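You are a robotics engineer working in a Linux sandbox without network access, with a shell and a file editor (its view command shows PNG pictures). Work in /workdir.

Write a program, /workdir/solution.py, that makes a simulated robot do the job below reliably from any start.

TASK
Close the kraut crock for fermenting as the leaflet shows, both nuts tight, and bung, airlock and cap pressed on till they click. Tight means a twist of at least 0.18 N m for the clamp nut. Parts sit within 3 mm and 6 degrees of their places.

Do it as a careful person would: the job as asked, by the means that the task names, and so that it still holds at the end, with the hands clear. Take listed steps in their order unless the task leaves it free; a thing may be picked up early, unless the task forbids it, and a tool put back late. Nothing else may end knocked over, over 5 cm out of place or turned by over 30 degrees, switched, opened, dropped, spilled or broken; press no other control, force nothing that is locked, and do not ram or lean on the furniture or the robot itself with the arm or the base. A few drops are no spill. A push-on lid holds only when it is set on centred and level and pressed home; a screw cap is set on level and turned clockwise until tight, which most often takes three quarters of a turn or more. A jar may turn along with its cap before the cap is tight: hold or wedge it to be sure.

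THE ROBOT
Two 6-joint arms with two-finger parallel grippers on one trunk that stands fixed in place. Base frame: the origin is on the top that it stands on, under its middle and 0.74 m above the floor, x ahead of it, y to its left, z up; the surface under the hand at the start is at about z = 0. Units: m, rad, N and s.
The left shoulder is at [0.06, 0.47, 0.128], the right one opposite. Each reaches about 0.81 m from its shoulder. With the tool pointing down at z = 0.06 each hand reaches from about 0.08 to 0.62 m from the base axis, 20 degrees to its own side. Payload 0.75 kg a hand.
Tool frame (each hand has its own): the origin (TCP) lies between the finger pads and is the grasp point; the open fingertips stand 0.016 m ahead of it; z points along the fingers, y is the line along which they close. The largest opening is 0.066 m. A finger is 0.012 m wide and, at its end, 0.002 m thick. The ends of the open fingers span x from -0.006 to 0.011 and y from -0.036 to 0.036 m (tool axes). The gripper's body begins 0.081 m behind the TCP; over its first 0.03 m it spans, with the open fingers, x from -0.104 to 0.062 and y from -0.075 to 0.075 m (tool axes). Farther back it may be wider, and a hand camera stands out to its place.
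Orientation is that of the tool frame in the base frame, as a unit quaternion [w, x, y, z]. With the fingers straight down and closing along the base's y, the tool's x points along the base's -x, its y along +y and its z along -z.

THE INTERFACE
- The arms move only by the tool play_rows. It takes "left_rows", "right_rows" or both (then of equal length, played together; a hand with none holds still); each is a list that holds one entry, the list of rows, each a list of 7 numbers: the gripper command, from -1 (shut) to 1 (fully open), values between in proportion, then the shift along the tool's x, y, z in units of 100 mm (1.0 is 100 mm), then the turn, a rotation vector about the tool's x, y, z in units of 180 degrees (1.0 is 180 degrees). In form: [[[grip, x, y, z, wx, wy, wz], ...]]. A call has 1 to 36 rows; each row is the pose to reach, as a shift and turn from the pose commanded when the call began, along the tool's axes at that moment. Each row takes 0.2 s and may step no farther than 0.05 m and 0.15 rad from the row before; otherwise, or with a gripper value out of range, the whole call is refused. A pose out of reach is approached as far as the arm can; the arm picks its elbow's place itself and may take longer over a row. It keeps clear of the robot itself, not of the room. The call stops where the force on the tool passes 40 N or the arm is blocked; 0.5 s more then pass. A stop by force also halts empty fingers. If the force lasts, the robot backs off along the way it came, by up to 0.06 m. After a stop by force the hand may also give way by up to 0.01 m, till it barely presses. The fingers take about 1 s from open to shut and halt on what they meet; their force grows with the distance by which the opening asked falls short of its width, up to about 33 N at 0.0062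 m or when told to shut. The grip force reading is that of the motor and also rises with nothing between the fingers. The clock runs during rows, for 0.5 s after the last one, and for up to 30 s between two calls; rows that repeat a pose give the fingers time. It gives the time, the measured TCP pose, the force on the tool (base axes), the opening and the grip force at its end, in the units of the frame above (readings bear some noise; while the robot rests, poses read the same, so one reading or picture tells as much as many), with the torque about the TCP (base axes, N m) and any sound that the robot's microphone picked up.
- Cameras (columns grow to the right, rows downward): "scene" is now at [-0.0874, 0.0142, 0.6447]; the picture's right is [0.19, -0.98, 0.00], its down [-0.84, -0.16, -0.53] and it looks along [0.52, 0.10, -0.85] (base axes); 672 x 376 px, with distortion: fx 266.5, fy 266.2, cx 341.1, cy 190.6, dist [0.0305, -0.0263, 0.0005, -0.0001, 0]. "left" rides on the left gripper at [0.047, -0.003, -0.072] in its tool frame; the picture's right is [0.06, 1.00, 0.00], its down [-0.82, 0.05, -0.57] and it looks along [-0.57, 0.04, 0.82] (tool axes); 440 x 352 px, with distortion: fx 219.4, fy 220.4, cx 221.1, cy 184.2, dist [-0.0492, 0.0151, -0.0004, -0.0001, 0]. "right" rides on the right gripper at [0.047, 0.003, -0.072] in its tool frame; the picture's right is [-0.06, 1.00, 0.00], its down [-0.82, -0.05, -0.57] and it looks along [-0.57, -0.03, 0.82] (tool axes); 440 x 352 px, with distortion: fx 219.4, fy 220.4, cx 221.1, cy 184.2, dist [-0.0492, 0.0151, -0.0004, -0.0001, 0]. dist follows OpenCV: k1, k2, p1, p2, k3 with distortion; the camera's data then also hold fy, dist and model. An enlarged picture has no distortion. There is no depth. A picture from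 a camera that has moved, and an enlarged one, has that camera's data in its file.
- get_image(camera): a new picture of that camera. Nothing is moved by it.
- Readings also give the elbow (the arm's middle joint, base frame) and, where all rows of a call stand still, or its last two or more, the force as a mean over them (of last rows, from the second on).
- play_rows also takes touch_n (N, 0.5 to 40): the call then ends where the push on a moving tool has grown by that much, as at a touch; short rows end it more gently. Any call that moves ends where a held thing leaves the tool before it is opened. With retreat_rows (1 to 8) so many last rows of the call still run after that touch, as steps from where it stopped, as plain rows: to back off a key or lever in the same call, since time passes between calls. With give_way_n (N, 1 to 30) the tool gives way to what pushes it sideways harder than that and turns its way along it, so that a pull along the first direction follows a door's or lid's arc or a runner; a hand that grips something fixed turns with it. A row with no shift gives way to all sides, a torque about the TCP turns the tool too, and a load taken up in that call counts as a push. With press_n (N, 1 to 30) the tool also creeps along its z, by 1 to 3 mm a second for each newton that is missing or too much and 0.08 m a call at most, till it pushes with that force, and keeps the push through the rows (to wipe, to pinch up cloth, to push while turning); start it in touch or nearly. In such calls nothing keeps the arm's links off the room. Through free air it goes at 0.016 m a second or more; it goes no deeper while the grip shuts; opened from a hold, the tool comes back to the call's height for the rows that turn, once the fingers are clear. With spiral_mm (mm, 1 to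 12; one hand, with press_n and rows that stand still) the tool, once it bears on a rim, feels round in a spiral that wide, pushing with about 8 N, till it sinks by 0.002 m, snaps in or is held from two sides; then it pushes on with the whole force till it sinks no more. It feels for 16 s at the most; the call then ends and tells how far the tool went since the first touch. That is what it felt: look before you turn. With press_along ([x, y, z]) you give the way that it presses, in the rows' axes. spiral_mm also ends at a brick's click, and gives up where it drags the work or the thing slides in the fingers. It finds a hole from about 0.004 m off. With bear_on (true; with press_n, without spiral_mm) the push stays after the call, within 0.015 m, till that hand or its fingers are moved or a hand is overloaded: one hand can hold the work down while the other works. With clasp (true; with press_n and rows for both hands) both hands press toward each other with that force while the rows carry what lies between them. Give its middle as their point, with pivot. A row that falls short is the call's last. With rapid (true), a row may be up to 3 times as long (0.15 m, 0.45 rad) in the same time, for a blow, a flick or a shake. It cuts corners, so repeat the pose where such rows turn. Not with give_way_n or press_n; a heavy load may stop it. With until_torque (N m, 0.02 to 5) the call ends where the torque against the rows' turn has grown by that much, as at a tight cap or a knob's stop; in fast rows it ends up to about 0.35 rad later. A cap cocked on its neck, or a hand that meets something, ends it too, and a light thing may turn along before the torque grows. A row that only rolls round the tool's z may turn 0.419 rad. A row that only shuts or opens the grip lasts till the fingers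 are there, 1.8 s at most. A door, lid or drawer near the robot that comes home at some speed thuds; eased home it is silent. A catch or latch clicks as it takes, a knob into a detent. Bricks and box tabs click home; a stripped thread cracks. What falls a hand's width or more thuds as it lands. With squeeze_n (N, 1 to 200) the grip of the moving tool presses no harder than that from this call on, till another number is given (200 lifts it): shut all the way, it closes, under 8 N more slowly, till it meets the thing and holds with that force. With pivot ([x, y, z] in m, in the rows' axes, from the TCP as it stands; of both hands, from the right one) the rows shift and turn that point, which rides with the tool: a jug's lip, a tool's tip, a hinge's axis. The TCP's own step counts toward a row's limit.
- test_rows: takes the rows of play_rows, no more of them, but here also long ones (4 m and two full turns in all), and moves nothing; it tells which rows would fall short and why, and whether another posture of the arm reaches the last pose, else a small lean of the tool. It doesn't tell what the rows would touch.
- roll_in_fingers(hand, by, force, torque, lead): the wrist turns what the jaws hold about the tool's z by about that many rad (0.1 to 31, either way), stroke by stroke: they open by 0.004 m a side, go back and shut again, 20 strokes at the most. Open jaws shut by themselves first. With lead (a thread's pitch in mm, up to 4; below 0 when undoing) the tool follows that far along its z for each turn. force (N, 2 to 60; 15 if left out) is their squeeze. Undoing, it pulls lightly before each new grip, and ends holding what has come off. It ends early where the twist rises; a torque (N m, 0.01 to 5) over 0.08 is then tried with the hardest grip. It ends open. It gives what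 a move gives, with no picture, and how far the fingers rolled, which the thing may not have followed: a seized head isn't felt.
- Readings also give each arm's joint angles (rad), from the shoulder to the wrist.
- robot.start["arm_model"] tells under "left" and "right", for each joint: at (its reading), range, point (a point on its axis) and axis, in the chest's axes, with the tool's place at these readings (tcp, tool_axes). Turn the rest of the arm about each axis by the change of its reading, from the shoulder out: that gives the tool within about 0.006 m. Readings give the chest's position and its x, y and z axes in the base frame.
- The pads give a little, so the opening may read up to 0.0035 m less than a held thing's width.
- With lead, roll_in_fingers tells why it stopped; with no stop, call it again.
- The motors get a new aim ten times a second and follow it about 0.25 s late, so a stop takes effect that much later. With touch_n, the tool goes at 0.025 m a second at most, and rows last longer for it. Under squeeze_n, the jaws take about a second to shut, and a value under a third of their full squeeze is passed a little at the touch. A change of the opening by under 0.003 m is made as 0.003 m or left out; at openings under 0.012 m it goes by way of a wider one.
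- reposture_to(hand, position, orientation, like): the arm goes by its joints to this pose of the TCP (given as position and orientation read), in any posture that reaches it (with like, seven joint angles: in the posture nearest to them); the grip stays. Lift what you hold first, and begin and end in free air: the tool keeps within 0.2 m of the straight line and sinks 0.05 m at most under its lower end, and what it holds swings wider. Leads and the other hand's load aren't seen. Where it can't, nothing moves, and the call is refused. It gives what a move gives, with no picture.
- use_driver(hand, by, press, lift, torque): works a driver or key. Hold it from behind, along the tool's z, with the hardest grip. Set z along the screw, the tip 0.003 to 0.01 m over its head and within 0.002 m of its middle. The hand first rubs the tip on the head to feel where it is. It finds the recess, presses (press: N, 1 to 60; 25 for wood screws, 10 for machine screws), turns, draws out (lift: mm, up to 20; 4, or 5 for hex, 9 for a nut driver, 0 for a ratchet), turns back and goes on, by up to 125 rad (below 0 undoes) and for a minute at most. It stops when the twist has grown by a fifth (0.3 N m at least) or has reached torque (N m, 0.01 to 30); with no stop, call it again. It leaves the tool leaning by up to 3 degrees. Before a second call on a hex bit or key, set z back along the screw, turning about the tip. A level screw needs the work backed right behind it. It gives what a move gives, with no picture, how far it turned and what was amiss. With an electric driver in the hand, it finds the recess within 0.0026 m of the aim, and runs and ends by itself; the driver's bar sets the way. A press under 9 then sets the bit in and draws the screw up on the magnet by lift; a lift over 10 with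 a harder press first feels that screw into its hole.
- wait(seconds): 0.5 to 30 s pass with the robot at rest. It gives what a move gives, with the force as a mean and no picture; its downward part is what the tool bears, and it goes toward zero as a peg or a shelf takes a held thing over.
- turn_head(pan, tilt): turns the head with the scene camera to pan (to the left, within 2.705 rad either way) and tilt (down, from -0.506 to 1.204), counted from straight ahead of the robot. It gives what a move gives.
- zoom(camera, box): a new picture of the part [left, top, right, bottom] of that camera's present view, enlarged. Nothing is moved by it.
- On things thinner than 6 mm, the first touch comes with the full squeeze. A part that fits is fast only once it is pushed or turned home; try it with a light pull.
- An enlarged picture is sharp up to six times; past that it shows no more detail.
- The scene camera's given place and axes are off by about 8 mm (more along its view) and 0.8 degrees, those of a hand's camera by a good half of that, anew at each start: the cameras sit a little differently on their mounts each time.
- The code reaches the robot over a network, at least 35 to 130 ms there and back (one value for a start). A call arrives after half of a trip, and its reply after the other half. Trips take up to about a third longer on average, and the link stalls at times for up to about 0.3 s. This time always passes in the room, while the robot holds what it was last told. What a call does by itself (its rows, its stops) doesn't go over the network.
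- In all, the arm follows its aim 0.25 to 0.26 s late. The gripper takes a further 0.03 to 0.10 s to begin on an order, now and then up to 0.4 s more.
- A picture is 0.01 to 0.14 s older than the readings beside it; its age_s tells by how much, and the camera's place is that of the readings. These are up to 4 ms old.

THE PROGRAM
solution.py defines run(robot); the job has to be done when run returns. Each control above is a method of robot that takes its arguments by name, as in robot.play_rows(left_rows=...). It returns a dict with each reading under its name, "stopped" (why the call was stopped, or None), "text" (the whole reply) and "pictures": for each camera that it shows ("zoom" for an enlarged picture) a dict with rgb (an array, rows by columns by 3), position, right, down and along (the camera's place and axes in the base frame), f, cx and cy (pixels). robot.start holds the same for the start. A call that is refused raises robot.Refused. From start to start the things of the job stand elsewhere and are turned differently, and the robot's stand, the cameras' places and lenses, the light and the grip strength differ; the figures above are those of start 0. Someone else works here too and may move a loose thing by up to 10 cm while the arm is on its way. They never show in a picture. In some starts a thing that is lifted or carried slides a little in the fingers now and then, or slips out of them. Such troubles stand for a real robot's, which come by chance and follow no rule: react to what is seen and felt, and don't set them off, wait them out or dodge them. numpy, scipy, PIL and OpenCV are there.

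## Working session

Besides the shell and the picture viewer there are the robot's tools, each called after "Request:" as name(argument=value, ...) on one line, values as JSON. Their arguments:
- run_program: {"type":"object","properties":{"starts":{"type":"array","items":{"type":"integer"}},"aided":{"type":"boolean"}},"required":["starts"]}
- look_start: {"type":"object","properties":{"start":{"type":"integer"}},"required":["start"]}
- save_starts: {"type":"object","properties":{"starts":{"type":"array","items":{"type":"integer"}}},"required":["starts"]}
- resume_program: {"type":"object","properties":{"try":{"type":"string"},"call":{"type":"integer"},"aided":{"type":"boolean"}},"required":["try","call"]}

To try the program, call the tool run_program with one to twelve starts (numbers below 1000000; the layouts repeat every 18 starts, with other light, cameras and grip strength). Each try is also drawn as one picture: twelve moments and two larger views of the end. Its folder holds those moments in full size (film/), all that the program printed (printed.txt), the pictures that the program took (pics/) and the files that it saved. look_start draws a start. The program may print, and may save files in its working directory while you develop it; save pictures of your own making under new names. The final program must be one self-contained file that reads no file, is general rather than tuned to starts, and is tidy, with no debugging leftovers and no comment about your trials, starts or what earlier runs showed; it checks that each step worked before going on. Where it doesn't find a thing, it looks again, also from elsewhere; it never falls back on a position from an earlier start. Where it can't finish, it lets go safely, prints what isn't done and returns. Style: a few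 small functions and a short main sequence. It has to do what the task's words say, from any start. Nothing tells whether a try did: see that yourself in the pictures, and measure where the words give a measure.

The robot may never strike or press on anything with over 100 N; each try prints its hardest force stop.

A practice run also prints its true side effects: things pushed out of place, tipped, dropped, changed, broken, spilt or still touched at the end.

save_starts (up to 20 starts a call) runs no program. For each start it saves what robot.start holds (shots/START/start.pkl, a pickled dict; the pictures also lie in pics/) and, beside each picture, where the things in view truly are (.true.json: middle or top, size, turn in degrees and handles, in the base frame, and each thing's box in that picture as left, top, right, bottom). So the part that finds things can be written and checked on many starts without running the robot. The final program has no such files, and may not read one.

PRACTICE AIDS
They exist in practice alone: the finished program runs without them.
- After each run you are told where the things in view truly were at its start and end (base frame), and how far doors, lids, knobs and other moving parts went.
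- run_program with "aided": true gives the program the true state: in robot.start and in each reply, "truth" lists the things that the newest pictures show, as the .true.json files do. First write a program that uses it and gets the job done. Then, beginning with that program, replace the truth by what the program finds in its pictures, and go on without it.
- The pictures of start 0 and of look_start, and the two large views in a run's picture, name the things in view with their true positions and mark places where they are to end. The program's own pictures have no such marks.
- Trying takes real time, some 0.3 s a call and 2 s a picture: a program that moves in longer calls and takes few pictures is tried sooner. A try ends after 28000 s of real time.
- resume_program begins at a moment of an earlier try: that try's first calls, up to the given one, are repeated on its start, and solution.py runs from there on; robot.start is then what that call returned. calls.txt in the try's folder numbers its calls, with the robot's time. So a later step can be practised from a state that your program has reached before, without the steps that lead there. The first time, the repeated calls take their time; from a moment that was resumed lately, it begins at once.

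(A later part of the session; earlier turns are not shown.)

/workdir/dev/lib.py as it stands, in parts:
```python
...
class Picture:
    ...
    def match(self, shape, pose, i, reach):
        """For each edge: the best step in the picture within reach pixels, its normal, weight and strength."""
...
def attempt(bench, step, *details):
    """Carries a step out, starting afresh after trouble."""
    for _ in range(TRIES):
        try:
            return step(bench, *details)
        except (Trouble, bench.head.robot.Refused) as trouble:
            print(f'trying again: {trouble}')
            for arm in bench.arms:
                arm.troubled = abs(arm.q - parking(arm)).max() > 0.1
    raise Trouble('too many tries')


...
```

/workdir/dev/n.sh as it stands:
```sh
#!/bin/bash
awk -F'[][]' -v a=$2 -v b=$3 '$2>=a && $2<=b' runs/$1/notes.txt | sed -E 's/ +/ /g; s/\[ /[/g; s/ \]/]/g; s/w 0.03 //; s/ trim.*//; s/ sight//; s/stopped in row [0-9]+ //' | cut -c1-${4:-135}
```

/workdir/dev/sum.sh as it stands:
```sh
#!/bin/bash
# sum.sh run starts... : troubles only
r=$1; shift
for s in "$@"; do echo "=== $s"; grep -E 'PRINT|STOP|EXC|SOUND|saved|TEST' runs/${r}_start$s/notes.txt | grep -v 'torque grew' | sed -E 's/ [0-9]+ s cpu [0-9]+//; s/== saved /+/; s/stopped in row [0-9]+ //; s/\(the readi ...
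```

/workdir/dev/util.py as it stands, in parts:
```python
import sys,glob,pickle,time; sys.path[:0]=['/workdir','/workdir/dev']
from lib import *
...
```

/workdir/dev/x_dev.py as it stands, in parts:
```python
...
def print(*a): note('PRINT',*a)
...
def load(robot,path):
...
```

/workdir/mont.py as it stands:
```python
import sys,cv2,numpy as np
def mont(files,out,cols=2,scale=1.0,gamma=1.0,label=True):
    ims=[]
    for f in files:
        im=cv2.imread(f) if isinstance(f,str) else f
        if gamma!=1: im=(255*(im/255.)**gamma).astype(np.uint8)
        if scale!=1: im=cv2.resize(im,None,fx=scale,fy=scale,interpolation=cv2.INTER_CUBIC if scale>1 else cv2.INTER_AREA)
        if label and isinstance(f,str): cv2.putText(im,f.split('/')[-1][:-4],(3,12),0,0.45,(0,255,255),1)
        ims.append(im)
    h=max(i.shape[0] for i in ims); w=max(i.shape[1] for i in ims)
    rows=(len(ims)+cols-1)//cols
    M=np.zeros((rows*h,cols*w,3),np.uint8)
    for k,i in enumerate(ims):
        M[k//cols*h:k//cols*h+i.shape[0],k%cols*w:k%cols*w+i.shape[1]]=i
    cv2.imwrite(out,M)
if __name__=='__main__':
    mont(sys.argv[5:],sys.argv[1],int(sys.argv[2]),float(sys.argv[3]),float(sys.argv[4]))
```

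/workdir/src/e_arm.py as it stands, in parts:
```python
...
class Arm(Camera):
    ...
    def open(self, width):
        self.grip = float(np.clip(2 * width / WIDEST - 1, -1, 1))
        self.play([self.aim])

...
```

Request:
run_program(starts=[1,3,4,5,6,7,8,9,13,14,16,17], aided=true)

```text
start 1: the program ran to its end; ended at 6388 s after 3967 calls; force stops 0; side effects: none; picture: runs/034_start1/film.png
truly, at the start (base frame, m): kraut crock middle [0.461, 0.095, 0.075], turned 88.0 degrees; pressing grid middle [0.232, 0.26, 0.019], turned 97.0 degrees; weight stone middle [0.35, 0.167, 0.016], turned -88.0 degrees; weight stone middle [0.422, 0.331, 0.016], turned 18.0 degrees; rubber seal middle [0.333, 0.573, 0.004], turned -20.0 degrees; crock lid middle [0.472, -0.156, 0.013], turned 90.0 degrees; airlock bell middle [0.345, -0.22, 0.015], turned -108.0 degrees; clamp nut middle [0.568, 0.203, 0.008], turned -91.0 degrees; clamp nut middle [0.153, 0.05, 0.008], turned 45.0 degrees; rubber bung middle [0.245, 0.108, 0.012], turned 124.0 degrees; airlock cup middle [0.308, -0.149, 0.017], turned 40.0 degrees; dust cap middle [0.187, -0.159, 0.006], turned 2.0 degrees; airlock holder middle [0.285, -0.02, 0.012], turned -90.0 degrees
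truly, at the end (base frame, m): kraut crock middle [0.424, 0.09, 0.075], turned 56.0 degrees; pressing grid middle [0.425, 0.088, 0.094], turned 63.0 degrees; weight stone middle [0.402, 0.107, 0.094], turned 54.0 degrees; weight stone middle [0.451, 0.072, 0.094], turned -124.0 degrees; rubber seal middle [0.425, 0.089, 0.119], turned -46.0 degrees; crock lid middle [0.424, 0.089, 0.136], turned -125.0 degrees; airlock bell middle [0.423, 0.09, 0.183], turned -104.0 degrees; clamp nut middle [0.379, 0.023, 0.142], turned 13.0 degrees; clamp nut middle [0.47, 0.156, 0.143], turned 93.0 degrees; rubber bung middle [0.424, 0.089, 0.149], turned 156.0 degrees; airlock cup middle [0.424, 0.089, 0.173], turned -126.0 degrees; dust cap middle [0.424, 0.089, 0.2], turned 9.0 degrees

start 3: the program ran to its end; ended at 310 s after 231 calls; force stops 0; side effects: none; picture: runs/034_start3/film.png
truly, at the start (base frame, m): kraut crock middle [0.403, 0.069, 0.075], turned -97.0 degrees; pressing grid middle [0.195, 0.205, 0.019], turned 172.0 degrees; weight stone middle [0.527, 0.113, 0.016], turned 83.0 degrees; weight stone middle [0.228, 0.357, 0.016], turned 69.0 degrees; rubber seal middle [0.476, 0.409, 0.004], turned -87.0 degrees; crock lid middle [0.434, -0.217, 0.013], turned 85.0 degrees; airlock bell middle [0.154, -0.252, 0.015], turned -23.0 degrees; clamp nut middle [0.088, -0.082, 0.008], turned -64.0 degrees; clamp nut middle [0.244, -0.011, 0.008], turned -121.0 degrees; rubber bung middle [0.248, -0.343, 0.012], turned 110.0 degrees; airlock cup middle [0.157, -0.074, 0.017], turned -136.0 degrees; dust cap middle [0.249, -0.227, 0.006], turned -59.0 degrees; airlock holder middle [0.285, -0.12, 0.012], turned -90.0 degrees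; kraut crock leaflet middle [0.681, 0.006, 0.133], turned -92.0 degrees
truly, at the end (base frame, m): kraut crock middle [0.403, 0.069, 0.075], turned -97.0 degrees; pressing grid middle [0.404, 0.068, 0.094], turned -17.0 degrees; weight stone middle [0.527, 0.113, 0.016], turned 83.0 degrees; weight stone middle [0.374, 0.073, 0.094], turned 83.0 degrees; rubber seal middle [0.476, 0.409, 0.004], turned -87.0 degrees; crock lid middle [0.434, -0.217, 0.013], turned 85.0 degrees; airlock bell middle [0.154, -0.252, 0.015], turned -23.0 degrees; clamp nut middle [0.088, -0.082, 0.008], turned -64.0 degrees; clamp nut middle [0.244, -0.011, 0.008], turned -121.0 degrees; rubber bung middle [0.248, -0.343, 0.012], turned 110.0 degrees; airlock cup middle [0.157, -0.074, 0.017], turned -136.0 degrees; dust cap middle [0.249, -0.227, 0.006], turned -59.0 degrees; airlock holder middle [0.285, -0.12, 0.012], turned -90.0 degrees
EXC Trouble('too many tries')

start 4: the program ran to its end; ended at 2476 s after 1470 calls; force stops 0; side effects: none; picture: runs/034_start4/film.png
truly, at the start (base frame, m): kraut crock middle [0.329, 0.05, 0.075], turned 158.0 degrees; pressing grid middle [0.234, 0.246, 0.019], turned 35.0 degrees; weight stone middle [0.454, 0.256, 0.016], turned 120.0 degrees; weight stone middle [0.502, 0.06, 0.016], turned -87.0 degrees; rubber seal middle [0.273, 0.46, 0.004], turned 23.0 degrees; crock lid middle [0.431, -0.269, 0.013], turned -85.0 degrees; airlock bell middle [0.505, -0.039, 0.015], turned -140.0 degrees; clamp nut middle [0.126, -0.105, 0.008], turned -167.0 degrees; clamp nut middle [0.139, -0.169, 0.008], turned -48.0 degrees; rubber bung middle [0.403, -0.085, 0.012], turned -113.0 degrees; airlock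 cup middle [0.23, -0.425, 0.017], turned 87.0 degrees; dust cap middle [0.198, -0.296, 0.006], turned -91.0 degrees; airlock holder middle [0.235, -0.17, 0.012], turned -90.0 degrees; kraut crock leaflet middle [0.644, 0.0, 0.133], turned -90.0 degrees
truly, at the end (base frame, m): kraut crock middle [0.335, 0.069, 0.075], turned 167.0 degrees; pressing grid middle [0.336, 0.069, 0.094], turned 42.0 degrees; weight stone middle [0.33, 0.04, 0.094], turned 167.0 degrees; weight stone middle [0.502, 0.06, 0.016], turned -87.0 degrees; rubber seal middle [0.336, 0.07, 0.119], turned -28.0 degrees; crock lid middle [0.335, 0.07, 0.136], turned -13.0 degrees; airlock bell middle [0.335, 0.071, 0.183], turned -41.0 degrees; clamp nut middle [0.413, 0.052, 0.142], turned 13.0 degrees; clamp nut middle [0.257, 0.087, 0.142], turned -100.0 degrees; rubber bung middle [0.335, 0.07, 0.149], turned -107.0 degrees; airlock cup middle [0.335, 0.07, 0.173], turned -84.0 degrees; dust cap middle [0.335, 0.07, 0.2], turned 116.0 degrees; airlock holder middle [0.235, -0.17, 0.012], turned -90.0 degrees

start 5: the program ran to its end; ended at 894 s after 588 calls; force stops 0; side effects: none; picture: runs/034_start5/film.png
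truly, at the start (base frame, m): kraut crock middle [0.448, -0.029, 0.075], turned -152.0 degrees; pressing grid middle [0.196, 0.306, 0.019], turned -97.0 degrees; weight stone middle [0.247, 0.157, 0.016], turned 174.0 degrees; weight stone middle [0.511, 0.144, 0.016], turned -24.0 degrees; rubber seal middle [0.509, 0.304, 0.004], turned -89.0 degrees; crock lid middle [0.463, -0.34, 0.013], turned 81.0 degrees; airlock bell middle [0.23, -0.459, 0.015], turned -45.0 degrees; clamp nut middle [0.288, -0.129, 0.008], turned 90.0 degrees; clamp nut middle [0.274, -0.049, 0.008], turned -69.0 degrees; rubber bung middle [0.208, -0.235, 0.012], turned -151.0 degrees; airlock cup middle [0.363, -0.183, 0.017], turned 113.0 degrees; dust cap middle [0.142, -0.296, 0.006], turned 150.0 degrees; airlock holder middle [0.285, -0.22, 0.012], turned -90.0 degrees
truly, at the end (base frame, m): kraut crock middle [0.448, -0.029, 0.075], turned -152.0 degrees; pressing grid middle [0.449, -0.029, 0.094], turned -125.0 degrees; weight stone middle [0.462, -0.053, 0.094], turned -151.0 degrees; weight stone middle [0.434, -0.002, 0.094], turned 29.0 degrees; rubber seal middle [0.449, -0.028, 0.121], turned -91.0 degrees; crock lid middle [0.463, -0.34, 0.013], turned 81.0 degrees; airlock bell middle [0.23, -0.459, 0.015], turned -45.0 degrees; clamp nut middle [0.288, -0.129, 0.008], turned 90.0 degrees; clamp nut middle [0.274, -0.049, 0.008], turned -69.0 degrees; rubber bung middle [0.208, -0.235, 0.012], turned -151.0 degrees; airlock cup middle [0.363, -0.183, 0.017], turned 113.0 degrees; dust cap middle [0.142, -0.296, 0.006], turned 150.0 degrees; airlock holder middle [0.285, -0.22, 0.012], turned -90.0 degrees
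EXC Trouble('too many tries')

start 6: the program ran to its end; ended at 3540 s after 2145 calls; force stops 0; side effects: none; picture: runs/034_start6/film.png
truly, at the start (base frame, m): kraut crock middle [0.495, 0.113, 0.075], turned 90.0 degrees; pressing grid middle [0.251, 0.23, 0.019], turned -166.0 degrees; weight stone middle [0.383, 0.315, 0.016], turned -8.0 degrees; weight stone middle [0.365, 0.105, 0.016], turned -76.0 degrees; rubber seal middle [0.323, 0.478, 0.004], turned -128.0 degrees; crock lid middle [0.44, -0.115, 0.013], turned 74.0 degrees; airlock bell middle [0.241, -0.269, 0.015], turned 8.0 degrees; clamp nut middle [0.133, 0.329, 0.008], turned 30.0 degrees; clamp nut middle [0.241, 0.018, 0.008], turned 84.0 degrees; rubber bung middle [0.265, 0.114, 0.012], turned 125.0 degrees; airlock cup middle [0.154, -0.162, 0.017], turned -79.0 degrees; dust cap middle [0.371, -0.385, 0.006], turned -32.0 degrees; airlock holder middle [0.285, -0.12, 0.012], turned -90.0 degrees; kraut crock leaflet middle [0.692, 0.051, 0.133], turned -90.0 degrees
truly, at the end (base frame, m): kraut crock middle [0.481, 0.102, 0.075], turned 83.0 degrees; pressing grid middle [0.481, 0.1, 0.094], turned -4.0 degrees; weight stone middle [0.51, 0.098, 0.094], turned -96.0 degrees; weight stone middle [0.453, 0.104, 0.094], turned 84.0 degrees; rubber seal middle [0.481, 0.102, 0.119], turned -114.0 degrees; crock lid middle [0.481, 0.103, 0.136], turned 82.0 degrees; airlock bell middle [0.481, 0.102, 0.183], turned 82.0 degrees; clamp nut middle [0.471, 0.023, 0.142], turned -39.0 degrees; clamp nut middle [0.491, 0.181, 0.143], turned 4.0 degrees; rubber bung middle [0.481, 0.103, 0.149], turned 124.0 degrees; airlock cup middle [0.481, 0.103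, 0.173], turned 75.0 degrees; dust cap middle [0.481, 0.102, 0.2], turned 30.0 degrees; airlock holder middle [0.285, -0.12, 0.012], turned -90.0 degrees

start 7: the program ran to its end; ended at 2864 s after 1766 calls; force stops 24, the hardest at 42 N; side effects: none; picture: runs/034_start7/film.png
truly, at the start (base frame, m): kraut crock middle [0.372, 0.152, 0.075], turned -1.0 degrees; pressing grid middle [0.184, 0.326, 0.019], turned -66.0 degrees; weight stone middle [0.329, 0.32, 0.016], turned -54.0 degrees; weight stone middle [0.421, 0.366, 0.016], turned 77.0 degrees; rubber seal middle [0.303, 0.554, 0.004], turned -64.0 degrees; crock lid middle [0.37, -0.151, 0.013], turned -86.0 degrees; airlock bell middle [0.124, -0.326, 0.015], turned 85.0 degrees; clamp nut middle [0.16, 0.029, 0.008], turned -18.0 degrees; clamp nut middle [0.194, 0.158, 0.008], turned -134.0 degrees; rubber bung middle [0.484, -0.12, 0.012], turned -7.0 degrees; airlock cup middle [0.415, 0.023, 0.017], turned -171.0 degrees; dust cap middle [0.149, -0.193, 0.006], turned -138.0 degrees; airlock holder middle [0.235, -0.07, 0.012], turned -90.0 degrees; kraut crock leaflet middle [0.644, 0.1, 0.133], turned -90.0 degrees
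truly, at the end (base frame, m): kraut crock middle [0.371, 0.153, 0.075], turned 1.0 degrees; pressing grid middle [0.372, 0.152, 0.094], turned -41.0 degrees; weight stone middle [0.372, 0.182, 0.094], turned 1.0 degrees; weight stone middle [0.371, 0.125, 0.094], turned -176.0 degrees; rubber seal middle [0.371, 0.153, 0.119], turned -133.0 degrees; crock lid middle [0.371, 0.152, 0.136], turned -179.0 degrees; airlock bell middle [0.37, 0.154, 0.183], turned 19.0 degrees; clamp nut middle [0.291, 0.152, 0.142], turned -147.0 degrees; clamp nut middle [0.451, 0.155, 0.142], turned -38.0 degrees; rubber bung middle [0.371, 0.153, 0.148], turned -7.0 degrees; airlock cup middle [0.371, 0.153, 0.173], turned 43.0 degrees; dust cap middle [0.371, 0.153, 0.2], turned -137.0 degrees; kraut crock leaflet middle [0.644, 0.1, 0.133], turned -90.0 degrees; airlock holder middle [0.235, -0.07, 0.012], turned -90.0 degrees
EXC Trouble('too many tries')

start 8: the program ran to its end; ended at 2696 s after 1521 calls; force stops 2, the hardest at 40 N; side effects: none; picture: runs/034_start8/film.png
truly, at the start (base frame, m): kraut crock middle [0.403, -0.073, 0.075], turned -89.0 degrees; pressing grid middle [0.241, 0.071, 0.019], turned -167.0 degrees; weight stone middle [0.432, 0.102, 0.016], turned -75.0 degrees; weight stone middle [0.189, 0.222, 0.016], turned -89.0 degrees; rubber seal middle [0.401, 0.317, 0.004], turned 159.0 degrees; crock lid middle [0.442, -0.393, 0.013], turned -21.0 degrees; airlock bell middle [0.112, -0.185, 0.015], turned -163.0 degrees; clamp nut middle [0.169, -0.279, 0.008], turned 76.0 degrees; clamp nut middle [0.091, -0.28, 0.008], turned -70.0 degrees; rubber bung middle [0.233, -0.149, 0.012], turned -122.0 degrees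; airlock cup middle [0.416, -0.221, 0.017], turned 17.0 degrees; dust cap middle [0.176, -0.391, 0.006], turned -115.0 degrees; airlock holder middle [0.235, -0.27, 0.012], turned -90.0 degrees; kraut crock leaflet middle [0.62, -0.038, 0.133], turned -92.0 degrees
truly, at the end (base frame, m): kraut crock middle [0.401, -0.071, 0.075], turned -89.0 degrees; pressing grid middle [0.402, -0.07, 0.094], turned 145.0 degrees; weight stone middle [0.373, -0.071, 0.094], turned 90.0 degrees; rubber seal middle [0.401, -0.071, 0.119], turned 140.0 degrees; crock lid middle [0.401, -0.071, 0.136], turned 91.0 degrees; airlock bell middle [0.402, -0.072, 0.183], turned 108.0 degrees; clamp nut middle [0.4, 0.009, 0.142], turned 37.0 degrees; clamp nut middle [0.403, -0.151, 0.142], turned -110.0 degrees; rubber bung middle [0.401, -0.071, 0.149], turned -120.0 degrees; airlock cup middle [0.401, -0.071, 0.173], turned 79.0 degrees; dust cap middle [0.401, -0.071, 0.2], turned 96.0 degrees; airlock holder middle [0.235, -0.27, 0.012], turned -90.0 degrees

start 9: the program ran to its end; ended at 2702 s after 1650 calls; force stops 0; side effects: none; picture: runs/034_start9/film.png
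truly, at the start (base frame, m): kraut crock middle [0.377, 0.075, 0.075], turned -95.0 degrees; pressing grid middle [0.143, 0.203, 0.019], turned -21.0 degrees; weight stone middle [0.524, 0.157, 0.016], turned 152.0 degrees; weight stone middle [0.516, 0.273, 0.016], turned 169.0 degrees; rubber seal middle [0.478, 0.458, 0.004], turned 78.0 degrees; crock lid middle [0.474, -0.182, 0.013], turned 101.0 degrees; airlock bell middle [0.306, -0.235, 0.015], turned 72.0 degrees; clamp nut middle [0.411, 0.229, 0.008], turned -89.0 degrees; clamp nut middle [0.211, -0.04, 0.008], turned -169.0 degrees; rubber bung middle [0.521, 0.031, 0.012], turned 47.0 degrees; airlock cup middle [0.162, -0.336, 0.017], turned -154.0 degrees; dust cap middle [0.168, -0.162, 0.006], turned -66.0 degrees; airlock holder middle [0.285, -0.12, 0.012], turned -90.0 degrees; kraut crock leaflet middle [0.694, 0.05, 0.133], turned -90.0 degrees
truly, at the end (base frame, m): kraut crock middle [0.385, 0.071, 0.075], turned -87.0 degrees; weight stone middle [0.414, 0.072, 0.094], turned -87.0 degrees; weight stone middle [0.355, 0.068, 0.094], turned 94.0 degrees; rubber seal middle [0.385, 0.071, 0.119], turned 33.0 degrees; crock lid middle [0.385, 0.071, 0.136], turned 93.0 degrees; airlock bell middle [0.306, -0.235, 0.015], turned 72.0 degrees; clamp nut middle [0.38, 0.15, 0.143], turned -155.0 degrees; clamp nut middle [0.389, -0.009, 0.142], turned -10.0 degrees; rubber bung middle [0.385, 0.069, 0.154], turned 61.0 degrees; airlock cup middle [0.162, -0.336, 0.017], turned -154.0 degrees; dust cap middle [0.168, -0.162, 0.006], turned -66.0 degrees; airlock holder middle [0.285, -0.12, 0.012], turned -90.0 degrees
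EXC Trouble('too many tries')

start 13: the program ran to its end; ended at 1073 s after 659 calls; force stops 0; side effects: none; picture: runs/034_start13/film.png
truly, at the start (base frame, m): kraut crock middle [0.398, 0.043, 0.075], turned -90.0 degrees; pressing grid middle [0.193, 0.149, 0.019], turned -138.0 degrees; weight stone middle [0.484, 0.233, 0.016], turned 121.0 degrees; weight stone middle [0.456, 0.367, 0.016], turned 156.0 degrees; rubber seal middle [0.268, 0.396, 0.004], turned -8.0 degrees; crock lid middle [0.446, -0.178, 0.013], turned 86.0 degrees; airlock bell middle [0.29, -0.281, 0.015], turned 18.0 degrees; clamp nut middle [0.095, -0.01, 0.008], turned -75.0 degrees; airlock cup middle [0.153, -0.155, 0.017], turned 8.0 degrees; dust cap middle [0.208, -0.325, 0.006], turned 140.0 degrees; airlock holder middle [0.285, -0.12, 0.012], turned -90.0 degrees; kraut crock leaflet middle [0.693, 0.006, 0.133], turned -91.0 degrees
truly, at the end (base frame, m): kraut crock middle [0.398, 0.043, 0.075], turned -90.0 degrees; weight stone middle [0.367, 0.044, 0.094], turned 91.0 degrees; weight stone middle [0.429, 0.045, 0.094], turned -91.0 degrees; rubber seal middle [0.398, 0.043, 0.119], turned 31.0 degrees; crock lid middle [0.399, 0.042, 0.136], turned 90.0 degrees; airlock bell middle [0.29, -0.281, 0.015], turned 18.0 degrees; clamp nut middle [0.398, 0.123, 0.144], turned -162.0 degrees; airlock cup middle [0.153, -0.155, 0.017], turned 8.0 degrees; dust cap middle [0.208, -0.325, 0.006], turned 140.0 degrees; airlock holder middle [0.285, -0.12, 0.012], turned -90.0 degrees
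EXC Trouble('too many tries')

start 14: the program ran to its end; ended at 3727 s after 2116 calls; force stops 1, the hardest at 40 N; side effects: none; picture: runs/034_start14/film.png
truly, at the start (base frame, m): kraut crock middle [0.37, -0.04, 0.075], turned 20.0 degrees; pressing grid middle [0.092, 0.17, 0.019], turned -104.0 degrees; weight stone middle [0.289, 0.126, 0.016], turned -59.0 degrees; weight stone middle [0.432, 0.128, 0.016], turned -97.0 degrees; rubber seal middle [0.228, 0.386, 0.004], turned 71.0 degrees; crock lid middle [0.343, -0.31, 0.013], turned -108.0 degrees; airlock bell middle [-0.003, -0.298, 0.015], turned -44.0 degrees; clamp nut middle [0.202, 0.051, 0.008], turned -102.0 degrees; clamp nut middle [0.026, -0.248, 0.008], turned -35.0 degrees; rubber bung middle [0.16, -0.005, 0.012], turned 58.0 degrees; airlock cup middle [0.106, -0.19, 0.017], turned 179.0 degrees; dust cap middle [0.112, -0.325, 0.006], turned 119.0 degrees; airlock holder middle [0.185, -0.17, 0.012], turned -90.0 degrees; kraut crock leaflet middle [0.597, -0.018, 0.133], turned -90.0 degrees
truly, at the end (base frame, m): kraut crock middle [0.382, -0.057, 0.075], turned 8.0 degrees; weight stone middle [0.388, -0.087, 0.094], turned -172.0 degrees; weight stone middle [0.381, -0.029, 0.094], turned 8.0 degrees; rubber seal middle [0.382, -0.058, 0.119], turned 68.0 degrees; crock lid middle [0.382, -0.057, 0.136], turned 7.0 degrees; airlock bell middle [0.381, -0.058, 0.183], turned -80.0 degrees; clamp nut middle [0.303, -0.068, 0.142], turned 163.0 degrees; clamp nut middle [0.462, -0.047, 0.142], turned -127.0 degrees; rubber bung middle [0.382, -0.057, 0.149], turned -14.0 degrees; airlock cup middle [0.382, -0.057, 0.173], turned 79.0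 degrees; dust cap middle [0.382, -0.057, 0.2], turned -37.0 degrees; airlock holder middle [0.185, -0.17, 0.012], turned -90.0 degrees

start 16: the program ran to its end; ended at 3942 s after 2434 calls; force stops 23, the hardest at 41 N; side effects: none; picture: runs/034_start16/film.png
truly, at the start (base frame, m): kraut crock middle [0.379, -0.094, 0.075], turned -97.0 degrees; pressing grid middle [0.02, 0.155, 0.019], turned 22.0 degrees; weight stone middle [0.297, 0.088, 0.016], turned 149.0 degrees; weight stone middle [0.403, 0.272, 0.016], turned 161.0 degrees; rubber seal middle [0.207, 0.346, 0.004], turned 128.0 degrees; crock lid middle [0.308, -0.35, 0.013], turned -84.0 degrees; airlock bell middle [0.027, -0.227, 0.015], turned 44.0 degrees; clamp nut middle [0.389, 0.114, 0.008], turned -89.0 degrees; clamp nut middle [0.137, -0.105, 0.008], turned 127.0 degrees; rubber bung middle [0.135, -0.254, 0.012], turned 107.0 degrees; airlock cup middle [0.148, 0.004, 0.017], turned 100.0 degrees; dust cap middle [0.179, -0.395, 0.006], turned 153.0 degrees; kraut crock leaflet middle [0.59, -0.023, 0.133], turned -91.0 degrees; airlock holder middle [0.185, -0.22, 0.012], turned -90.0 degrees
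truly, at the end (base frame, m): kraut crock middle [0.369, -0.095, 0.075], turned -95.0 degrees; weight stone middle [0.398, -0.097, 0.094], turned -95.0 degrees; weight stone middle [0.34, -0.095, 0.094], turned 86.0 degrees; rubber seal middle [0.37, -0.095, 0.119], turned -133.0 degrees; crock lid middle [0.37, -0.095, 0.136], turned -95.0 degrees; airlock bell middle [0.371, -0.093, 0.183], turned 8.0 degrees; clamp nut middle [0.376, -0.016, 0.142], turned -103.0 degrees; clamp nut middle [0.362, -0.175, 0.142], turned 110.0 degrees; rubber bung middle [0.37, -0.095, 0.148], turned 138.0 degrees; airlock cup middle [0.37, -0.095, 0.173], turned 68.0 degrees; dust cap middle [0.37, -0.095, 0.2], turned 37.0 degrees; kraut crock leaflet middle [0.59, -0.023, 0.133], turned -91.0 degrees; airlock holder middle [0.185, -0.22, 0.012], turned -90.0 degrees
EXC Trouble('too many tries')

start 17: the program ran to its end; ended at 448 s after 346 calls; force stops 1, the hardest at 40 N; side effects: none; picture: runs/034_start17/film.png
truly, at the start (base frame, m): kraut crock middle [0.316, 0.018, 0.075], turned -88.0 degrees; pressing grid middle [0.16, 0.068, 0.019], turned 104.0 degrees; weight stone middle [0.163, 0.331, 0.016], turned 140.0 degrees; weight stone middle [0.469, 0.154, 0.016], turned 51.0 degrees; rubber seal middle [0.441, 0.334, 0.004], turned -132.0 degrees; crock lid middle [0.412, -0.282, 0.013], turned 169.0 degrees; airlock bell middle [0.489, -0.041, 0.015], turned 92.0 degrees; clamp nut middle [0.158, -0.109, 0.008], turned 108.0 degrees; clamp nut middle [0.25, -0.273, 0.008], turned 26.0 degrees; rubber bung middle [0.375, -0.135, 0.012], turned 33.0 degrees; airlock cup middle [0.139, -0.367, 0.017], turned 3.0 degrees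; dust cap middle [0.403, -0.428, 0.006], turned -130.0 degrees; airlock holder middle [0.235, -0.17, 0.012], turned -90.0 degrees; kraut crock leaflet middle [0.639, -0.043, 0.133], turned -90.0 degrees
truly, at the end (base frame, m): kraut crock middle [0.317, 0.018, 0.075], turned -88.0 degrees; pressing grid middle [0.317, 0.016, 0.094], turned 157.0 degrees; weight stone middle [0.214, 0.334, 0.016], turned 145.0 degrees; weight stone middle [0.286, 0.014, 0.094], turned 92.0 degrees; rubber seal middle [0.441, 0.334, 0.004], turned -132.0 degrees; crock lid middle [0.412, -0.282, 0.013], turned 169.0 degrees; airlock bell middle [0.489, -0.041, 0.015], turned 92.0 degrees; clamp nut middle [0.158, -0.109, 0.008], turned 108.0 degrees; clamp nut middle [0.25, -0.273, 0.008], turned 26.0 degrees; rubber bung middle [0.375, -0.135, 0.012], turned 33.0 degrees; airlock cup middle [0.139, -0.367, 0.017], turned 3.0 degrees; dust cap middle [0.403, -0.428, 0.006], turned -130.0 degrees; airlock holder middle [0.235, -0.17, 0.012], turned -90.0 degrees
EXC Trouble('too many tries')
```

```bash
cd /workdir; dev/sum.sh 034 1 3 4 5 6 7 8 9 13 14 16 17 | sed 's/trying again: //g' | cut -c1-1500
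```

```text
=== 1
[78] +ready [126] +grid [177] +stone1 [232] the stone does not sit right [247] +stone2 [261] +chk1 [276] +chk2 [321] +seal [393] +lid [550] +run1 [2895] the nut does not get tight [2998] +tight2 [3556] +tight1 [3639] the bung does not go in [3730] snap [3736] +bung [3781] snap [3788] +cup [3872] +bell [3957] snap [3964] +cap 
=== 3
[71] +ready [124] +grid [180] +stone1 [189] no way to grip the stone where it is or where it goes [195] no way to grip the stone where it is or where it goes [201] no way to grip the stone where it is or where it goes [207] no way to grip the stone where it is or where it goes [213] no way to grip the stone where it is or where it goes [219] no way to grip the stone where it is or where it goes [225] no way to grip the stone where it is or where it goes [231] no way to grip the stone where it is or where it goes [231] EXC (Trouble('too many tries'), ['attempt']) [231] +exc 
=== 4
[71] +ready [116] +grid [170] +stone1 [182] the stone is not where it was [206] missed the stone [223] +stone2 [238] +chk1 [253] +chk2 [298] +seal [343] +lid [488] +run1 [936] +tight2 [1049] +tight1 [1173] the bung does not go in [1245] snap [1250] +bung [1291] snap [1297] +cup [1377] +bell [1460] snap [1467] +cap 
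=== 5
[71] +ready [148] +grid [231] +stone1 [285] the stone cannot be set down as it is held [317] the stone is not where it was [408] +stone2 [422] +chk1 [436] +chk2 [482] the seal cannot be set down as it is held [553] the seal does not sit right [563] no way to grip the seal where it is or where it goes [568] no way to grip the seal where it is or where it goes [573] no way to grip the seal where it is or where it goes [578] no way to grip the seal where it is or where it goes [583] no way to grip the seal where it is or where it goes [588] no way to grip the seal where it is or where it goes [588] EXC (Trouble('too many tries'), ['attempt']) [588] +exc 
=== 6
[71] +ready [125] +grid [212] +stone1 [262] +stone2 [275] +chk1 [289] +chk2 [328] +seal [406] +lid [545] +run1 [1080] the nut is not seen on its stud [1095] the nut is not seen on its stud [1109] the nut is not seen on its stud [1632] +tight2 [1818] +tight1 [1878] snap [1884] +bung [1970] snap [1975] +cup [2050] +bell [2134] snap [2136] pop [2137] snap [2142] +cap 
=== 7
[71] +ready [124] +grid [183] +stone1 [217] STOP (left hand): the held thing left the tool [218] the arm was held up: (left hand): the held thing left the tool; the command [235] +stone2 [248] +chk1 [261] +chk2 [305] +seal [392] +lid [531] +run1 [774] +tight2 [889] +tight1 [975] snap [980] +bung [1029] snap [1035] +cup [1102] pop [1103] snap [1106] +bell [1174] pop [1188] snap [1193] STOP (left hand): the force on the tool passed its limit at 40 N  [1214] STOP (left hand): the force on the tool passed its limit at 40 N  [1234] STOP (left hand): the force on the tool passed its limit at 40 N  [1240] the cap did not click [1268] STOP (left hand): the force on the tool passed its limit at 40 N  [1289] STOP (left hand): the force on the tool passed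 its limit at 40 N  [1309] STOP (left hand): the force on the tool passed its limit at 40 N  [1315] the cap did not click [1343] STOP (left hand): the force on the tool passed its limit at 40 N  [1362] STOP (left hand): the force on the tool passed its limit at 40 N  [1384] STOP (left hand): the force on the tool passed its limit at 40 N  [1390] the cap did not click [1417] STOP (left hand): the force on the tool passed its limit at 40 N  [1437] STOP (left hand): the force on the tool passed its limit at 40 N  [1457] STOP (left hand): the force on the tool passed its limit at 40 N  [1463] the cap did not click [1490] STOP (left hand): the force on the tool passed its limit at 40 N  [1509] STOP (left hand): the force on the tool passed i
=== 8
[71] +ready [122] +grid [202] +stone1 [214] the stone is not where it was [293] +stone2 [306] +chk1 [319] +chk2 [394] +seal [433] +lid [723] +run1 [980] +tight2 [1255] +tight1 [1310] STOP (right hand): the force on the tool passed its limit at 40 N  [1331] snap [1331] STOP (right hand): the force on the tool passed its limit at 40 N  [1337] +bung [1404] snap [1410] +cup [1462] +bell [1511] snap [1518] +cap 
=== 9
[73] +ready [121] +grid [177] +stone1 [231] +stone2 [244] +chk1 [257] +chk2 [304] +seal [374] +lid [520] +run1 [1408] +tight2 [1550] +tight1 [1597] the bung does not sit right [1615] the bung is not where it was [1625] no way to grip the bung where it is or where it goes [1630] no way to grip the bung where it is or where it goes [1635] no way to grip the bung where it is or where it goes [1640] no way to grip the bung where it is or where it goes [1645] no way to grip the bung where it is or where it goes [1650] no way to grip the bung where it is or where it goes [1650] EXC (Trouble('too many tries'), ['attempt']) [1650]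 +exc 
=== 13
[75] +ready [124] +grid [178] the stone does not sit right [242] +stone1 [295] +stone2 [309] +chk1 [323] +chk2 [390] +seal [478] +lid [615] +run1 [624] no way to grip the nut where it is or where it goes [629] no way to grip the nut where it is or where it goes [634] no way to grip the nut where it is or where it goes [639] no way to grip the nut where it is or where it goes [644] no way to grip the nut where it is or where it goes [649] no way to grip the nut where it is or where it goes [654] no way to grip the nut where it is or where it goes [659] no way to grip the nut where it is or where it goes [659] EXC (Trouble('too many tries'), ['attempt']) [659] +exc 
=== 14
[71] +ready [117] +grid [173] the stone does not sit right [233] +stone1 [321] +stone2 [335] +chk1 [350] +chk2 [441] the seal does not go in [475] the seal cannot be set down as it is held [538] +seal [582] +lid [911] +run1 [1188] +tight2 [1479] +tight1 [1567] the bung does not go in [1655] snap [1660] +bung [1741] snap [1743] pop [1764] snap [1765] STOP (right hand): the force on the tool passed its limit at 40 N  [1771] +cup [1886] the bell does not go in [2024] +bell [2106] snap [2113] +cap 
=== 16
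[71] +ready [154] +grid [167] the stone is not where it was [256] the stone does not sit right [271] +stone1 [354] the stone does not sit right [410] +stone2 [469] the stone does not sit right [538] +chk1 [552] +chk2 [598] the seal cannot be set down as it is held [638] the seal cannot be set down as it is held [651] STOP (right hand): the force on the tool passed its limit at 40 N  [652] the arm was held up: (right hand): the force on the tool passed its limit a [696] +seal [740] +lid [1103] +run1 [1472] +tight2 [1642] +tight1 [1703] snap [1708] +bung [1747] snap [1753] +cup [1795] pop [1799] +bell [1855] snap [1860] STOP (right hand): the force on the tool passed its limit at 40 N  [1880] STOP (right hand): the force on the tool passed its limit at 40 N  [1905] STOP (right hand): the force on the tool passed its limit at 40 N  [1911] the cap did not click [1941] STOP (right hand): the force on the tool passed its limit at 40 N  [1960] STOP (right hand): the force on the tool passed its limit at 40 N  [1980] STOP (right hand): the force on the tool passed its limit at 40 N  [1986] the cap did not click [2014] STOP (right hand): the force on the tool passed its limit at 40 N  [2034] STOP (right hand): the force on the tool passed its limit at 40 N  [2060] the cap did not click [2088] STOP (right hand): the force on the tool passed its limit at 41 N  [2106] STOP (right hand): the force on the tool passed its limit at 40 N  [2124] STOP (right hand): the force on the tool passed
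=== 17
[71] +ready [130] +grid [144] the stone is not where it was [203] the stone is not seen at the crock [273] +stone1 [297] STOP (left hand): the force on the tool passed its limit at 40 N  [298] the arm was held up: (left hand): the force on the tool passed its limit at [301] TEST left hand would fall short: row 18, 19, 20, 21, 22, 23, 24 (row 18: joint 4 at its e [302] TEST left hand would fall short: row 18, 19, 20, 21, 22, 23, 24, 25, 26 (row 18: joint 4  [303] TEST left hand would fall short: row 19, 20, 21, 22, 23, 24, 25, 26, 27 (row 19: joint 4  [304] TEST left hand would fall short: row 20, 21, 22, 23, 24, 25, 26, 27 (row 20: joint 4 at i [305] TEST left hand would fall short: row 19, 20, 21, 22, 23, 24, 25, 26, 27 (row 19: joint 4  [306] TEST left hand would fall short: row 19, 20, 21, 22, 23, 24, 25, 26, 27 (row 19: joint 4  [306] no clear way for the arm [308] TEST left hand would fall short: row 17, 18, 19, 20, 21, 22, 23, 24 (row 17: joint 4 at i [309] TEST left hand would fall short: row 18, 19, 20, 21, 22, 23, 24, 25, 26 (row 18: joint 4  [310] TEST left hand would fall short: row 18, 19, 20, 21, 22, 23, 24, 25, 26 (row 18: joint 4  [311] TEST left hand would fall short: row 18, 19, 20, 21, 22, 23, 24, 25, 26 (row 18: joint 4  [312] TEST left hand would fall short: row 18, 19, 20, 21, 22, 23, 24, 25, 26 (row 18: joint 4  [313] TEST left hand would fall short: row 18, 19, 20, 21, 22, 23, 24, 25, 26, 27 (row 18: join [313] no clear way for the arm [315] TEST left h
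```

```bash
cd /workdir; for s in 1 6 9 4; do echo == $s; grep -E ' h [0-9]|stroke|saved (run1|tight)' runs/034_start$s/notes.txt | sed -E 's/\[[0-9]+\] h ([0-9.]+) turn (-?[0-9]+) T ([-0-9.inf]+).*/\1\/\2\/\3/' | tr '\n' ' ' | cut -c1-1800; echo; done
```

```text
== 1
[457] stroke left 32 0.0 140.5/309/0.05 139.8/309/0.09 139.0/310/0.05 138.0/310/0.06 138.0/310/0.03 [550] == saved run1 758 s cpu 116 [619] stroke left 9 30.0 140.3/80/0.01 140.5/80/0.00 140.7/80/-0.06 140.5/81/0.04 140.4/80/0.02 140.4/80/-0.01 140.2/80/0.03 139.6/79/-0.01 139.3/79/0.03 139.3/79/0.07 139.0/80/0.02 139.0/80/0.08 138.8/80/0.03 138.4/80/0.00 137.8/80/-0.03 137.9/80/0.07 137.7/80/-0.03 137.4/80/-0.03 137.4/80/-0.01 137.1/79/0.05 136.9/80/-0.01 136.7/80/-0.03 136.3/81/-0.09 135.9/80/-0.02 136.1/80/-0.12 135.5/80/-0.10 135.5/80/-0.00 135.3/80/0.17 134.8/14/-0.06 134.8/3/inf 135.4/11/0.12 135.2/5/inf 135.1/13/-0.00 134.9/80/0.02 135.2/78/0.25 135.2/12/0.02 134.8/3/inf 134.8/13/0.03 134.9/7/inf 134.9/14/0.12 134.7/3/inf 134.8/13/-0.02 135.0/2/inf 135.1/12/0.12 135.1/3/inf 135.1/12/0.11 135.0/3/inf 134.7/11/0.10 135.0/77/0.21 135.1/12/0.18 135.0/11/0.13 135.0/78/0.16 135.1/10/0.05 135.4/2/inf 135.1/9/0.12 135.0/2/inf 135.2/12/0.09 134.7/3/inf 134.9/10/0.17 134.9/11/0.06 135.1/77/0.17 135.2/9/0.14 135.2/9/inf 135.4/15/0.03 135.1/4/inf 135.0/13/0.06 135.1/3/inf 135.3/11/0.13 135.1/2/inf 135.0/12/0.09 135.2/3/inf 135.2/11/0.13 135.1/4/inf 135.0/11/0.13 135.0/10/inf 135.0/14/0.14 135.2/80/0.16 135.2/13/0.15 135.3/11/inf 135.2/13/0.11 135.0/2/inf 135.1/12/0.16 135.1/13/0.14 135.2/4/inf 135.0/12/0.12 135.3/3/inf 134.9/14/0.05 135.0/3/inf 135.0/11/0.16 135.1/11/0.12 135.2/78/0.15 135.2/2/inf 135.2/12/0.16 135.0/3/inf 135.2/12/0.14 135.2/3/inf 135.5/12/0.18 135.3/12/0.21 135.3/13/0.15 135.2/3/inf 134.9/12/0.17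 135.3/12/0.17 135.3/12/0.15 135.2/8/inf 135.4/13/0.09 135.1/3/inf 135.2/12/0.11 135.1/2/inf 135.1/11/0.09 135.2/4/inf 135.1/11/0.18 135.3/12/0.14 135.4/3/inf 135.2/12/0.11 135.2/3/inf 135.2/12/0.13 135.2/10/inf 134.9/13/0.13 135.1/5/inf 135.2/10/0.12 135.2/2/inf 1

== 6
[446] stroke left 32 0.0 140.6/310/0.08 139.8/310/0.05 139.2/310/0.06 138.4/309/0.09 137.3/310/0.08 [545] == saved run1 708 s cpu 104 [590] stroke left 10 35.0 140.3/89/-0.07 140.3/90/-0.02 140.4/89/0.10 140.3/90/-0.08 140.2/90/-0.02 139.5/89/-0.08 139.4/90/-0.04 139.1/90/0.03 139.4/25/inf 139.1/13/-0.14 138.8/89/0.07 138.8/89/0.11 138.3/89/0.10 138.2/89/-0.08 138.2/90/-0.15 137.6/89/-0.05 137.6/89/-0.00 137.6/89/-0.16 137.3/90/0.02 136.5/89/0.05 136.3/89/0.13 136.2/89/-0.06 136.2/90/-0.04 136.0/89/-0.07 135.9/89/0.06 136.0/89/-0.10 135.2/89/0.22 135.0/13/-0.03 135.2/3/inf 134.9/10/0.09 134.8/88/0.18 [1090] stroke left 8 30.0 [1104] stroke left 8 30.0 [1118] stroke left 8 30.0 135.9/5/inf 135.5/10/-0.04 135.1/66/0.23 134.9/10/0.09 134.9/1/inf 135.0/10/0.16 134.8/68/0.25 134.9/12/0.17 135.0/14/-0.06 135.1/3/inf 135.1/12/0.24 135.2/11/0.23 135.2/14/-0.02 135.1/2/inf 135.2/9/0.17 135.2/10/0.11 135.2/2/inf 135.1/11/0.19 135.4/13/0.01 135.1/1/inf 135.3/13/0.12 135.4/3/inf 135.4/11/0.11 135.5/2/inf 135.3/12/0.08 135.4/4/inf 135.5/12/0.07 135.3/68/0.24 135.2/11/0.18 135.4/11/0.25 135.3/11/0.22 [1632] == saved tight2 1730 s cpu 211 [1641] stroke left 32 0.0 137.0/310/0.29 135.7/14/0.26 135.6/14/0.24 135.7/13/0.23 135.4/14/0.24 135.0/14/0.16 135.2/4/inf 135.3/7/0.24 135.5/11/0.26 135.3/10/0.29 135.2/10/0.26 [1818] == saved tight1 1876 s cpu 228 

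== 9
[424] stroke left 32 0.0 140.6/310/0.04 140.7/310/0.08 139.9/310/0.04 139.2/310/0.03 138.1/310/0.07 [520] == saved run1 677 s cpu 100 [562] stroke right 11 15.0 140.7/100/-0.02 140.5/100/0.03 140.3/100/0.06 139.8/100/0.05 139.8/100/0.06 139.3/100/0.12 139.1/100/0.07 139.1/99/0.10 138.7/100/0.08 138.5/100/0.07 138.2/100/0.01 137.9/100/-0.04 137.4/100/-0.01 136.9/100/0.03 136.4/100/0.00 136.4/100/0.02 136.0/100/0.07 135.8/100/0.05 135.6/101/0.00 135.1/100/0.03 134.8/100/0.05 134.6/99/0.12 134.3/1/inf 134.5/10/0.16 134.1/10/0.17 134.1/10/0.06 134.0/3/inf 134.1/11/0.01 134.4/1/inf 134.2/11/0.15 134.1/1/inf 134.2/11/0.15 134.3/2/inf 134.1/11/0.03 134.3/2/inf 134.0/10/0.19 134.0/11/0.03 134.2/2/inf 133.9/10/0.23 134.4/9/0.17 134.1/12/0.02 134.3/21/inf 134.3/12/0.05 134.4/9/inf 134.0/12/0.27 134.3/13/0.22 134.3/13/0.20 134.3/13/0.15 134.3/1/inf 134.4/9/0.25 134.1/8/0.29 [1408] == saved tight2 1536 s cpu 185 [1417] stroke left 32 0.0 137.1/310/0.11 136.1/309/0.09 135.7/47/inf 135.8/11/0.20 135.6/9/0.30 135.4/9/0.33 135.4/9/0.33 135.4/9/0.32 [1550] == saved tight1 1686 s cpu 197 

== 4
[390] stroke left 32 0.0 141.7/310/0.05 141.3/310/0.05 140.9/310/0.06 139.7/310/0.02 138.9/309/0.09 [488] == saved run1 640 s cpu 95 [531] stroke left 13 20.0 141.2/120/-0.00 141.4/120/0.07 141.2/120/0.07 141.3/120/0.01 141.1/120/-0.01 140.9/120/-0.05 140.6/120/-0.06 140.2/120/-0.07 139.8/120/-0.04 139.2/120/-0.03 138.8/120/0.01 138.6/121/-0.02 138.1/120/-0.06 137.5/120/-0.04 137.3/120/-0.05 137.3/120/-0.04 137.0/119/-0.01 137.3/120/-0.06 136.8/39/inf 136.0/14/0.13 135.4/3/inf 135.6/11/0.28 135.0/11/0.24 134.8/11/0.24 134.6/11/0.24 [936] == saved tight2 1129 s cpu 137 [945] stroke left 32 0.0 138.3/310/0.07 137.5/308/0.38 136.4/12/0.32 136.4/12/0.30 136.4/12/0.32 135.9/12/0.33 [1049] == saved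 tight1 1236 s cpu 148 
```

```bash
cd /workdir; cat > tmp/nu.py <<'EOF'
import sys,re; sys.path.insert(0,'/workdir/dev')
from util import *
run=sys.argv[1]
for s in sys.argv[2:]:
    L=pickle.load(open(f'/workdir/runs/{run}_start{s}/log.pkl','rb'))['log']
    cy={e['call']:[t['yaw'] for t in e['truth'] if t['name']=='kraut crock'] for e in L if e['tag']=='sight'}
    cy={k:v[0] for k,v in cy.items() if v}; ks=np.array(sorted(cy))
    out=[]; prev=None
    for l in open(f'/workdir/runs/{run}_start{s}/notes.txt'):
        if 'stroke' in l: out.append('\n'+l.strip()); prev=None; n=0
        m=re.match(r'\[(\d+)\] h ([\d.]+) turn (-?\d+) T (\S+).*\], (-?\d+), ',l)
        if m:
            c=int(m[1]); k=ks[ks>c]; cr=cy[k[0]] if len(k) else 0
            y=int(m[5])-cr; d=None if prev is None else (prev[0]-y+30)%360-30
            if d is not None and (abs(d-int(m[3]))>12 or int(m[3])<60 or m[4]=='inf'):
                n+=1
                if n<26: out.append('%s>%.0f(%s%s)'%(m[3],d,m[4].replace('0.','.'),' c%.0f'%(prev[1]-cr) if abs(prev[1]-cr)>1 else ''))
            prev=(y,cr)
    print('==',s,' '.join(out))
EOF
python3 tmp/nu.py 034 1 6 9 4 8 14 16 7
```

```text
== 1 
[457] stroke left 32 0.0 
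[619] stroke left 9 30.0 14>12(-.06) 3>1(inf) 11>1(.12) 5>0(inf) 13>8(-.00) 80>43(.02) 78>54(.25) 12>7(.02) 3>-2(inf) 13>1(.03) 7>2(inf) 14>0(.12) 3>-1(inf) 13>13(-.02) 2>-1(inf) 12>0(.12) 3>1(inf) 12>0(.11) 3>3(inf) 11>11(.10) 77>2(.21) 12>0(.18) 11>0(.13) 78>0(.16) 10>0(.05) 
[2905] stroke left 12 15.0 9>0(.26) 8>0(.27) 7>0(.28) 8>0(.26) 
[3007] stroke left 32 0.0 15>14(.08) 7>6(inf) 10>10(.20) 12>7(.18) 11>11(.21) 11>10(.23) 12>12(.10) 2>0(inf) 11>8(.18) 11>11(.24) 10>8(.23) 10>10(.22) 11>11(.20) 10>4(.20) 11>11(.21) 10>8(.22) 11>10(.16) 12>0(.11) 13>9(inf) 11>6(.24) 10>11(.25) 11>7(.22) 11>11(.19) 11>5(.20) 11>10(.25)
== 6 
[446] stroke left 32 0.0 
[590] stroke left 10 35.0 25>26(inf) 13>16(-.14) 89>56(.22) 13>13(-.03) 3>-1(inf) 10>2(.09) 
[1090] stroke left 8 30.0 
[1104] stroke left 8 30.0 
[1118] stroke left 8 30.0 10>9(-.04) 66>-1(.23) 10>-1(.09) 1>2(inf) 10>0(.16) 68>1(.25) 12>-1(.17) 14>14(-.06) 3>1(inf) 12>-1(.24) 11>0(.23) 14>11(-.02) 2>0(inf) 9>0(.17) 10>0(.11) 2>2(inf) 11>0(.19) 13>9(.01) 1>-1(inf) 13>-1(.12) 3>1(inf) 11>0(.11) 2>0(inf) 12>0(.08) 4>1(inf) 
[1641] stroke left 32 0.0 14>11(.26) 14>13(.24) 13>11(.23) 14>13(.24) 14>13(.16) 4>2(inf) 7>6(.24) 11>10(.26) 10>10(.29) 10>8(.26)
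== 9 
[424] stroke left 32 0.0 
[562] stroke right 11 15.0 1>-3(inf) 10>1(.16) 10>1(.17) 10>9(.06) 3>-3(inf) 11>10(.01) 1>0(inf) 11>0(.15) 1>1(inf) 11>1(.15) 2>-1(inf) 11>11(.03) 2>-1(inf) 10>1(.19) 11>11(.03) 2>-1(inf) 10>3(.23) 9>-1(.17) 12>9(.02) 21>-1(inf) 12>12(.05) 9>8(inf) 12>1(.27) 13>-1(.22) 13>0(.20) 
[1417] stroke left 32 0.0 309>252(.09) 47>42(inf) 11>6(.20) 9>4(.30) 9>0(.33) 9>0(.33) 9>0(.32)
== 4 
[390] stroke left 32 0.0 
[531] stroke left 13 20.0 39>38(inf) 14>12(.13) 3>2(inf) 11>3(.28) 11>6(.24) 11>1(.24) 11>2(.24) 
[945] stroke left 32 0.0 12>0(.32) 12>0(.30) 12>0(.32) 12>0(.33)
== 8 
[473] stroke left 10 20.0 
[763] stroke right 32 0.0 66>65(inf) 9>8(.28) 12>4(.27) 11>9(.31) 11>6(.33) 
[989] stroke left 10 20.0 16>16(-.06) 36>36(inf) 13>13(-.02) 88>42(.27) 11>2(.28) 12>7(.19) 11>1(.23) 11>2(.32) 11>0(.25)
== 14 
[628] stroke right 10 30.0 
[977] stroke right 32 0.0 66>66(inf) 8>6(.29) 10>3(.32) 9>2(.32) 10>2(.34) 
[1198] stroke right 10 25.0 15>15(-.04) 14>14(-.02) 12>12(inf) 13>12(-.02) 10>10(inf) 15>15(-.01) 10>9(inf) 11>3(.35) 11>0(.30) 12>0(.25) 11>0(.22) 11>0(.24)
== 16 
[791] stroke right 9 15.0 
[1161] stroke right 32 0.0 88>81(inf) 8>1(.24) 8>2(.20) 11>1(.21) 11>1(.21) 12>1(.20) 11>1(.18) 11>1(.24) 11>1(.27) 10>1(.26) 10>1(.32) 
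[1482] stroke right 12 15.0 109>82(.28) 11>0(.28) 12>1(.26) 11>-1(.29) 12>0(.27)
== 7 
[434] stroke left 32 0.0 
[578] stroke left 32 0.0 75>75(inf) 10>3(.25) 9>4(.34) 10>2(.33) 10>1(.31) 
[782] stroke left 32 0.0 11>0(.32) 12>0(.29) 11>0(.33) 12>0(.32)
```

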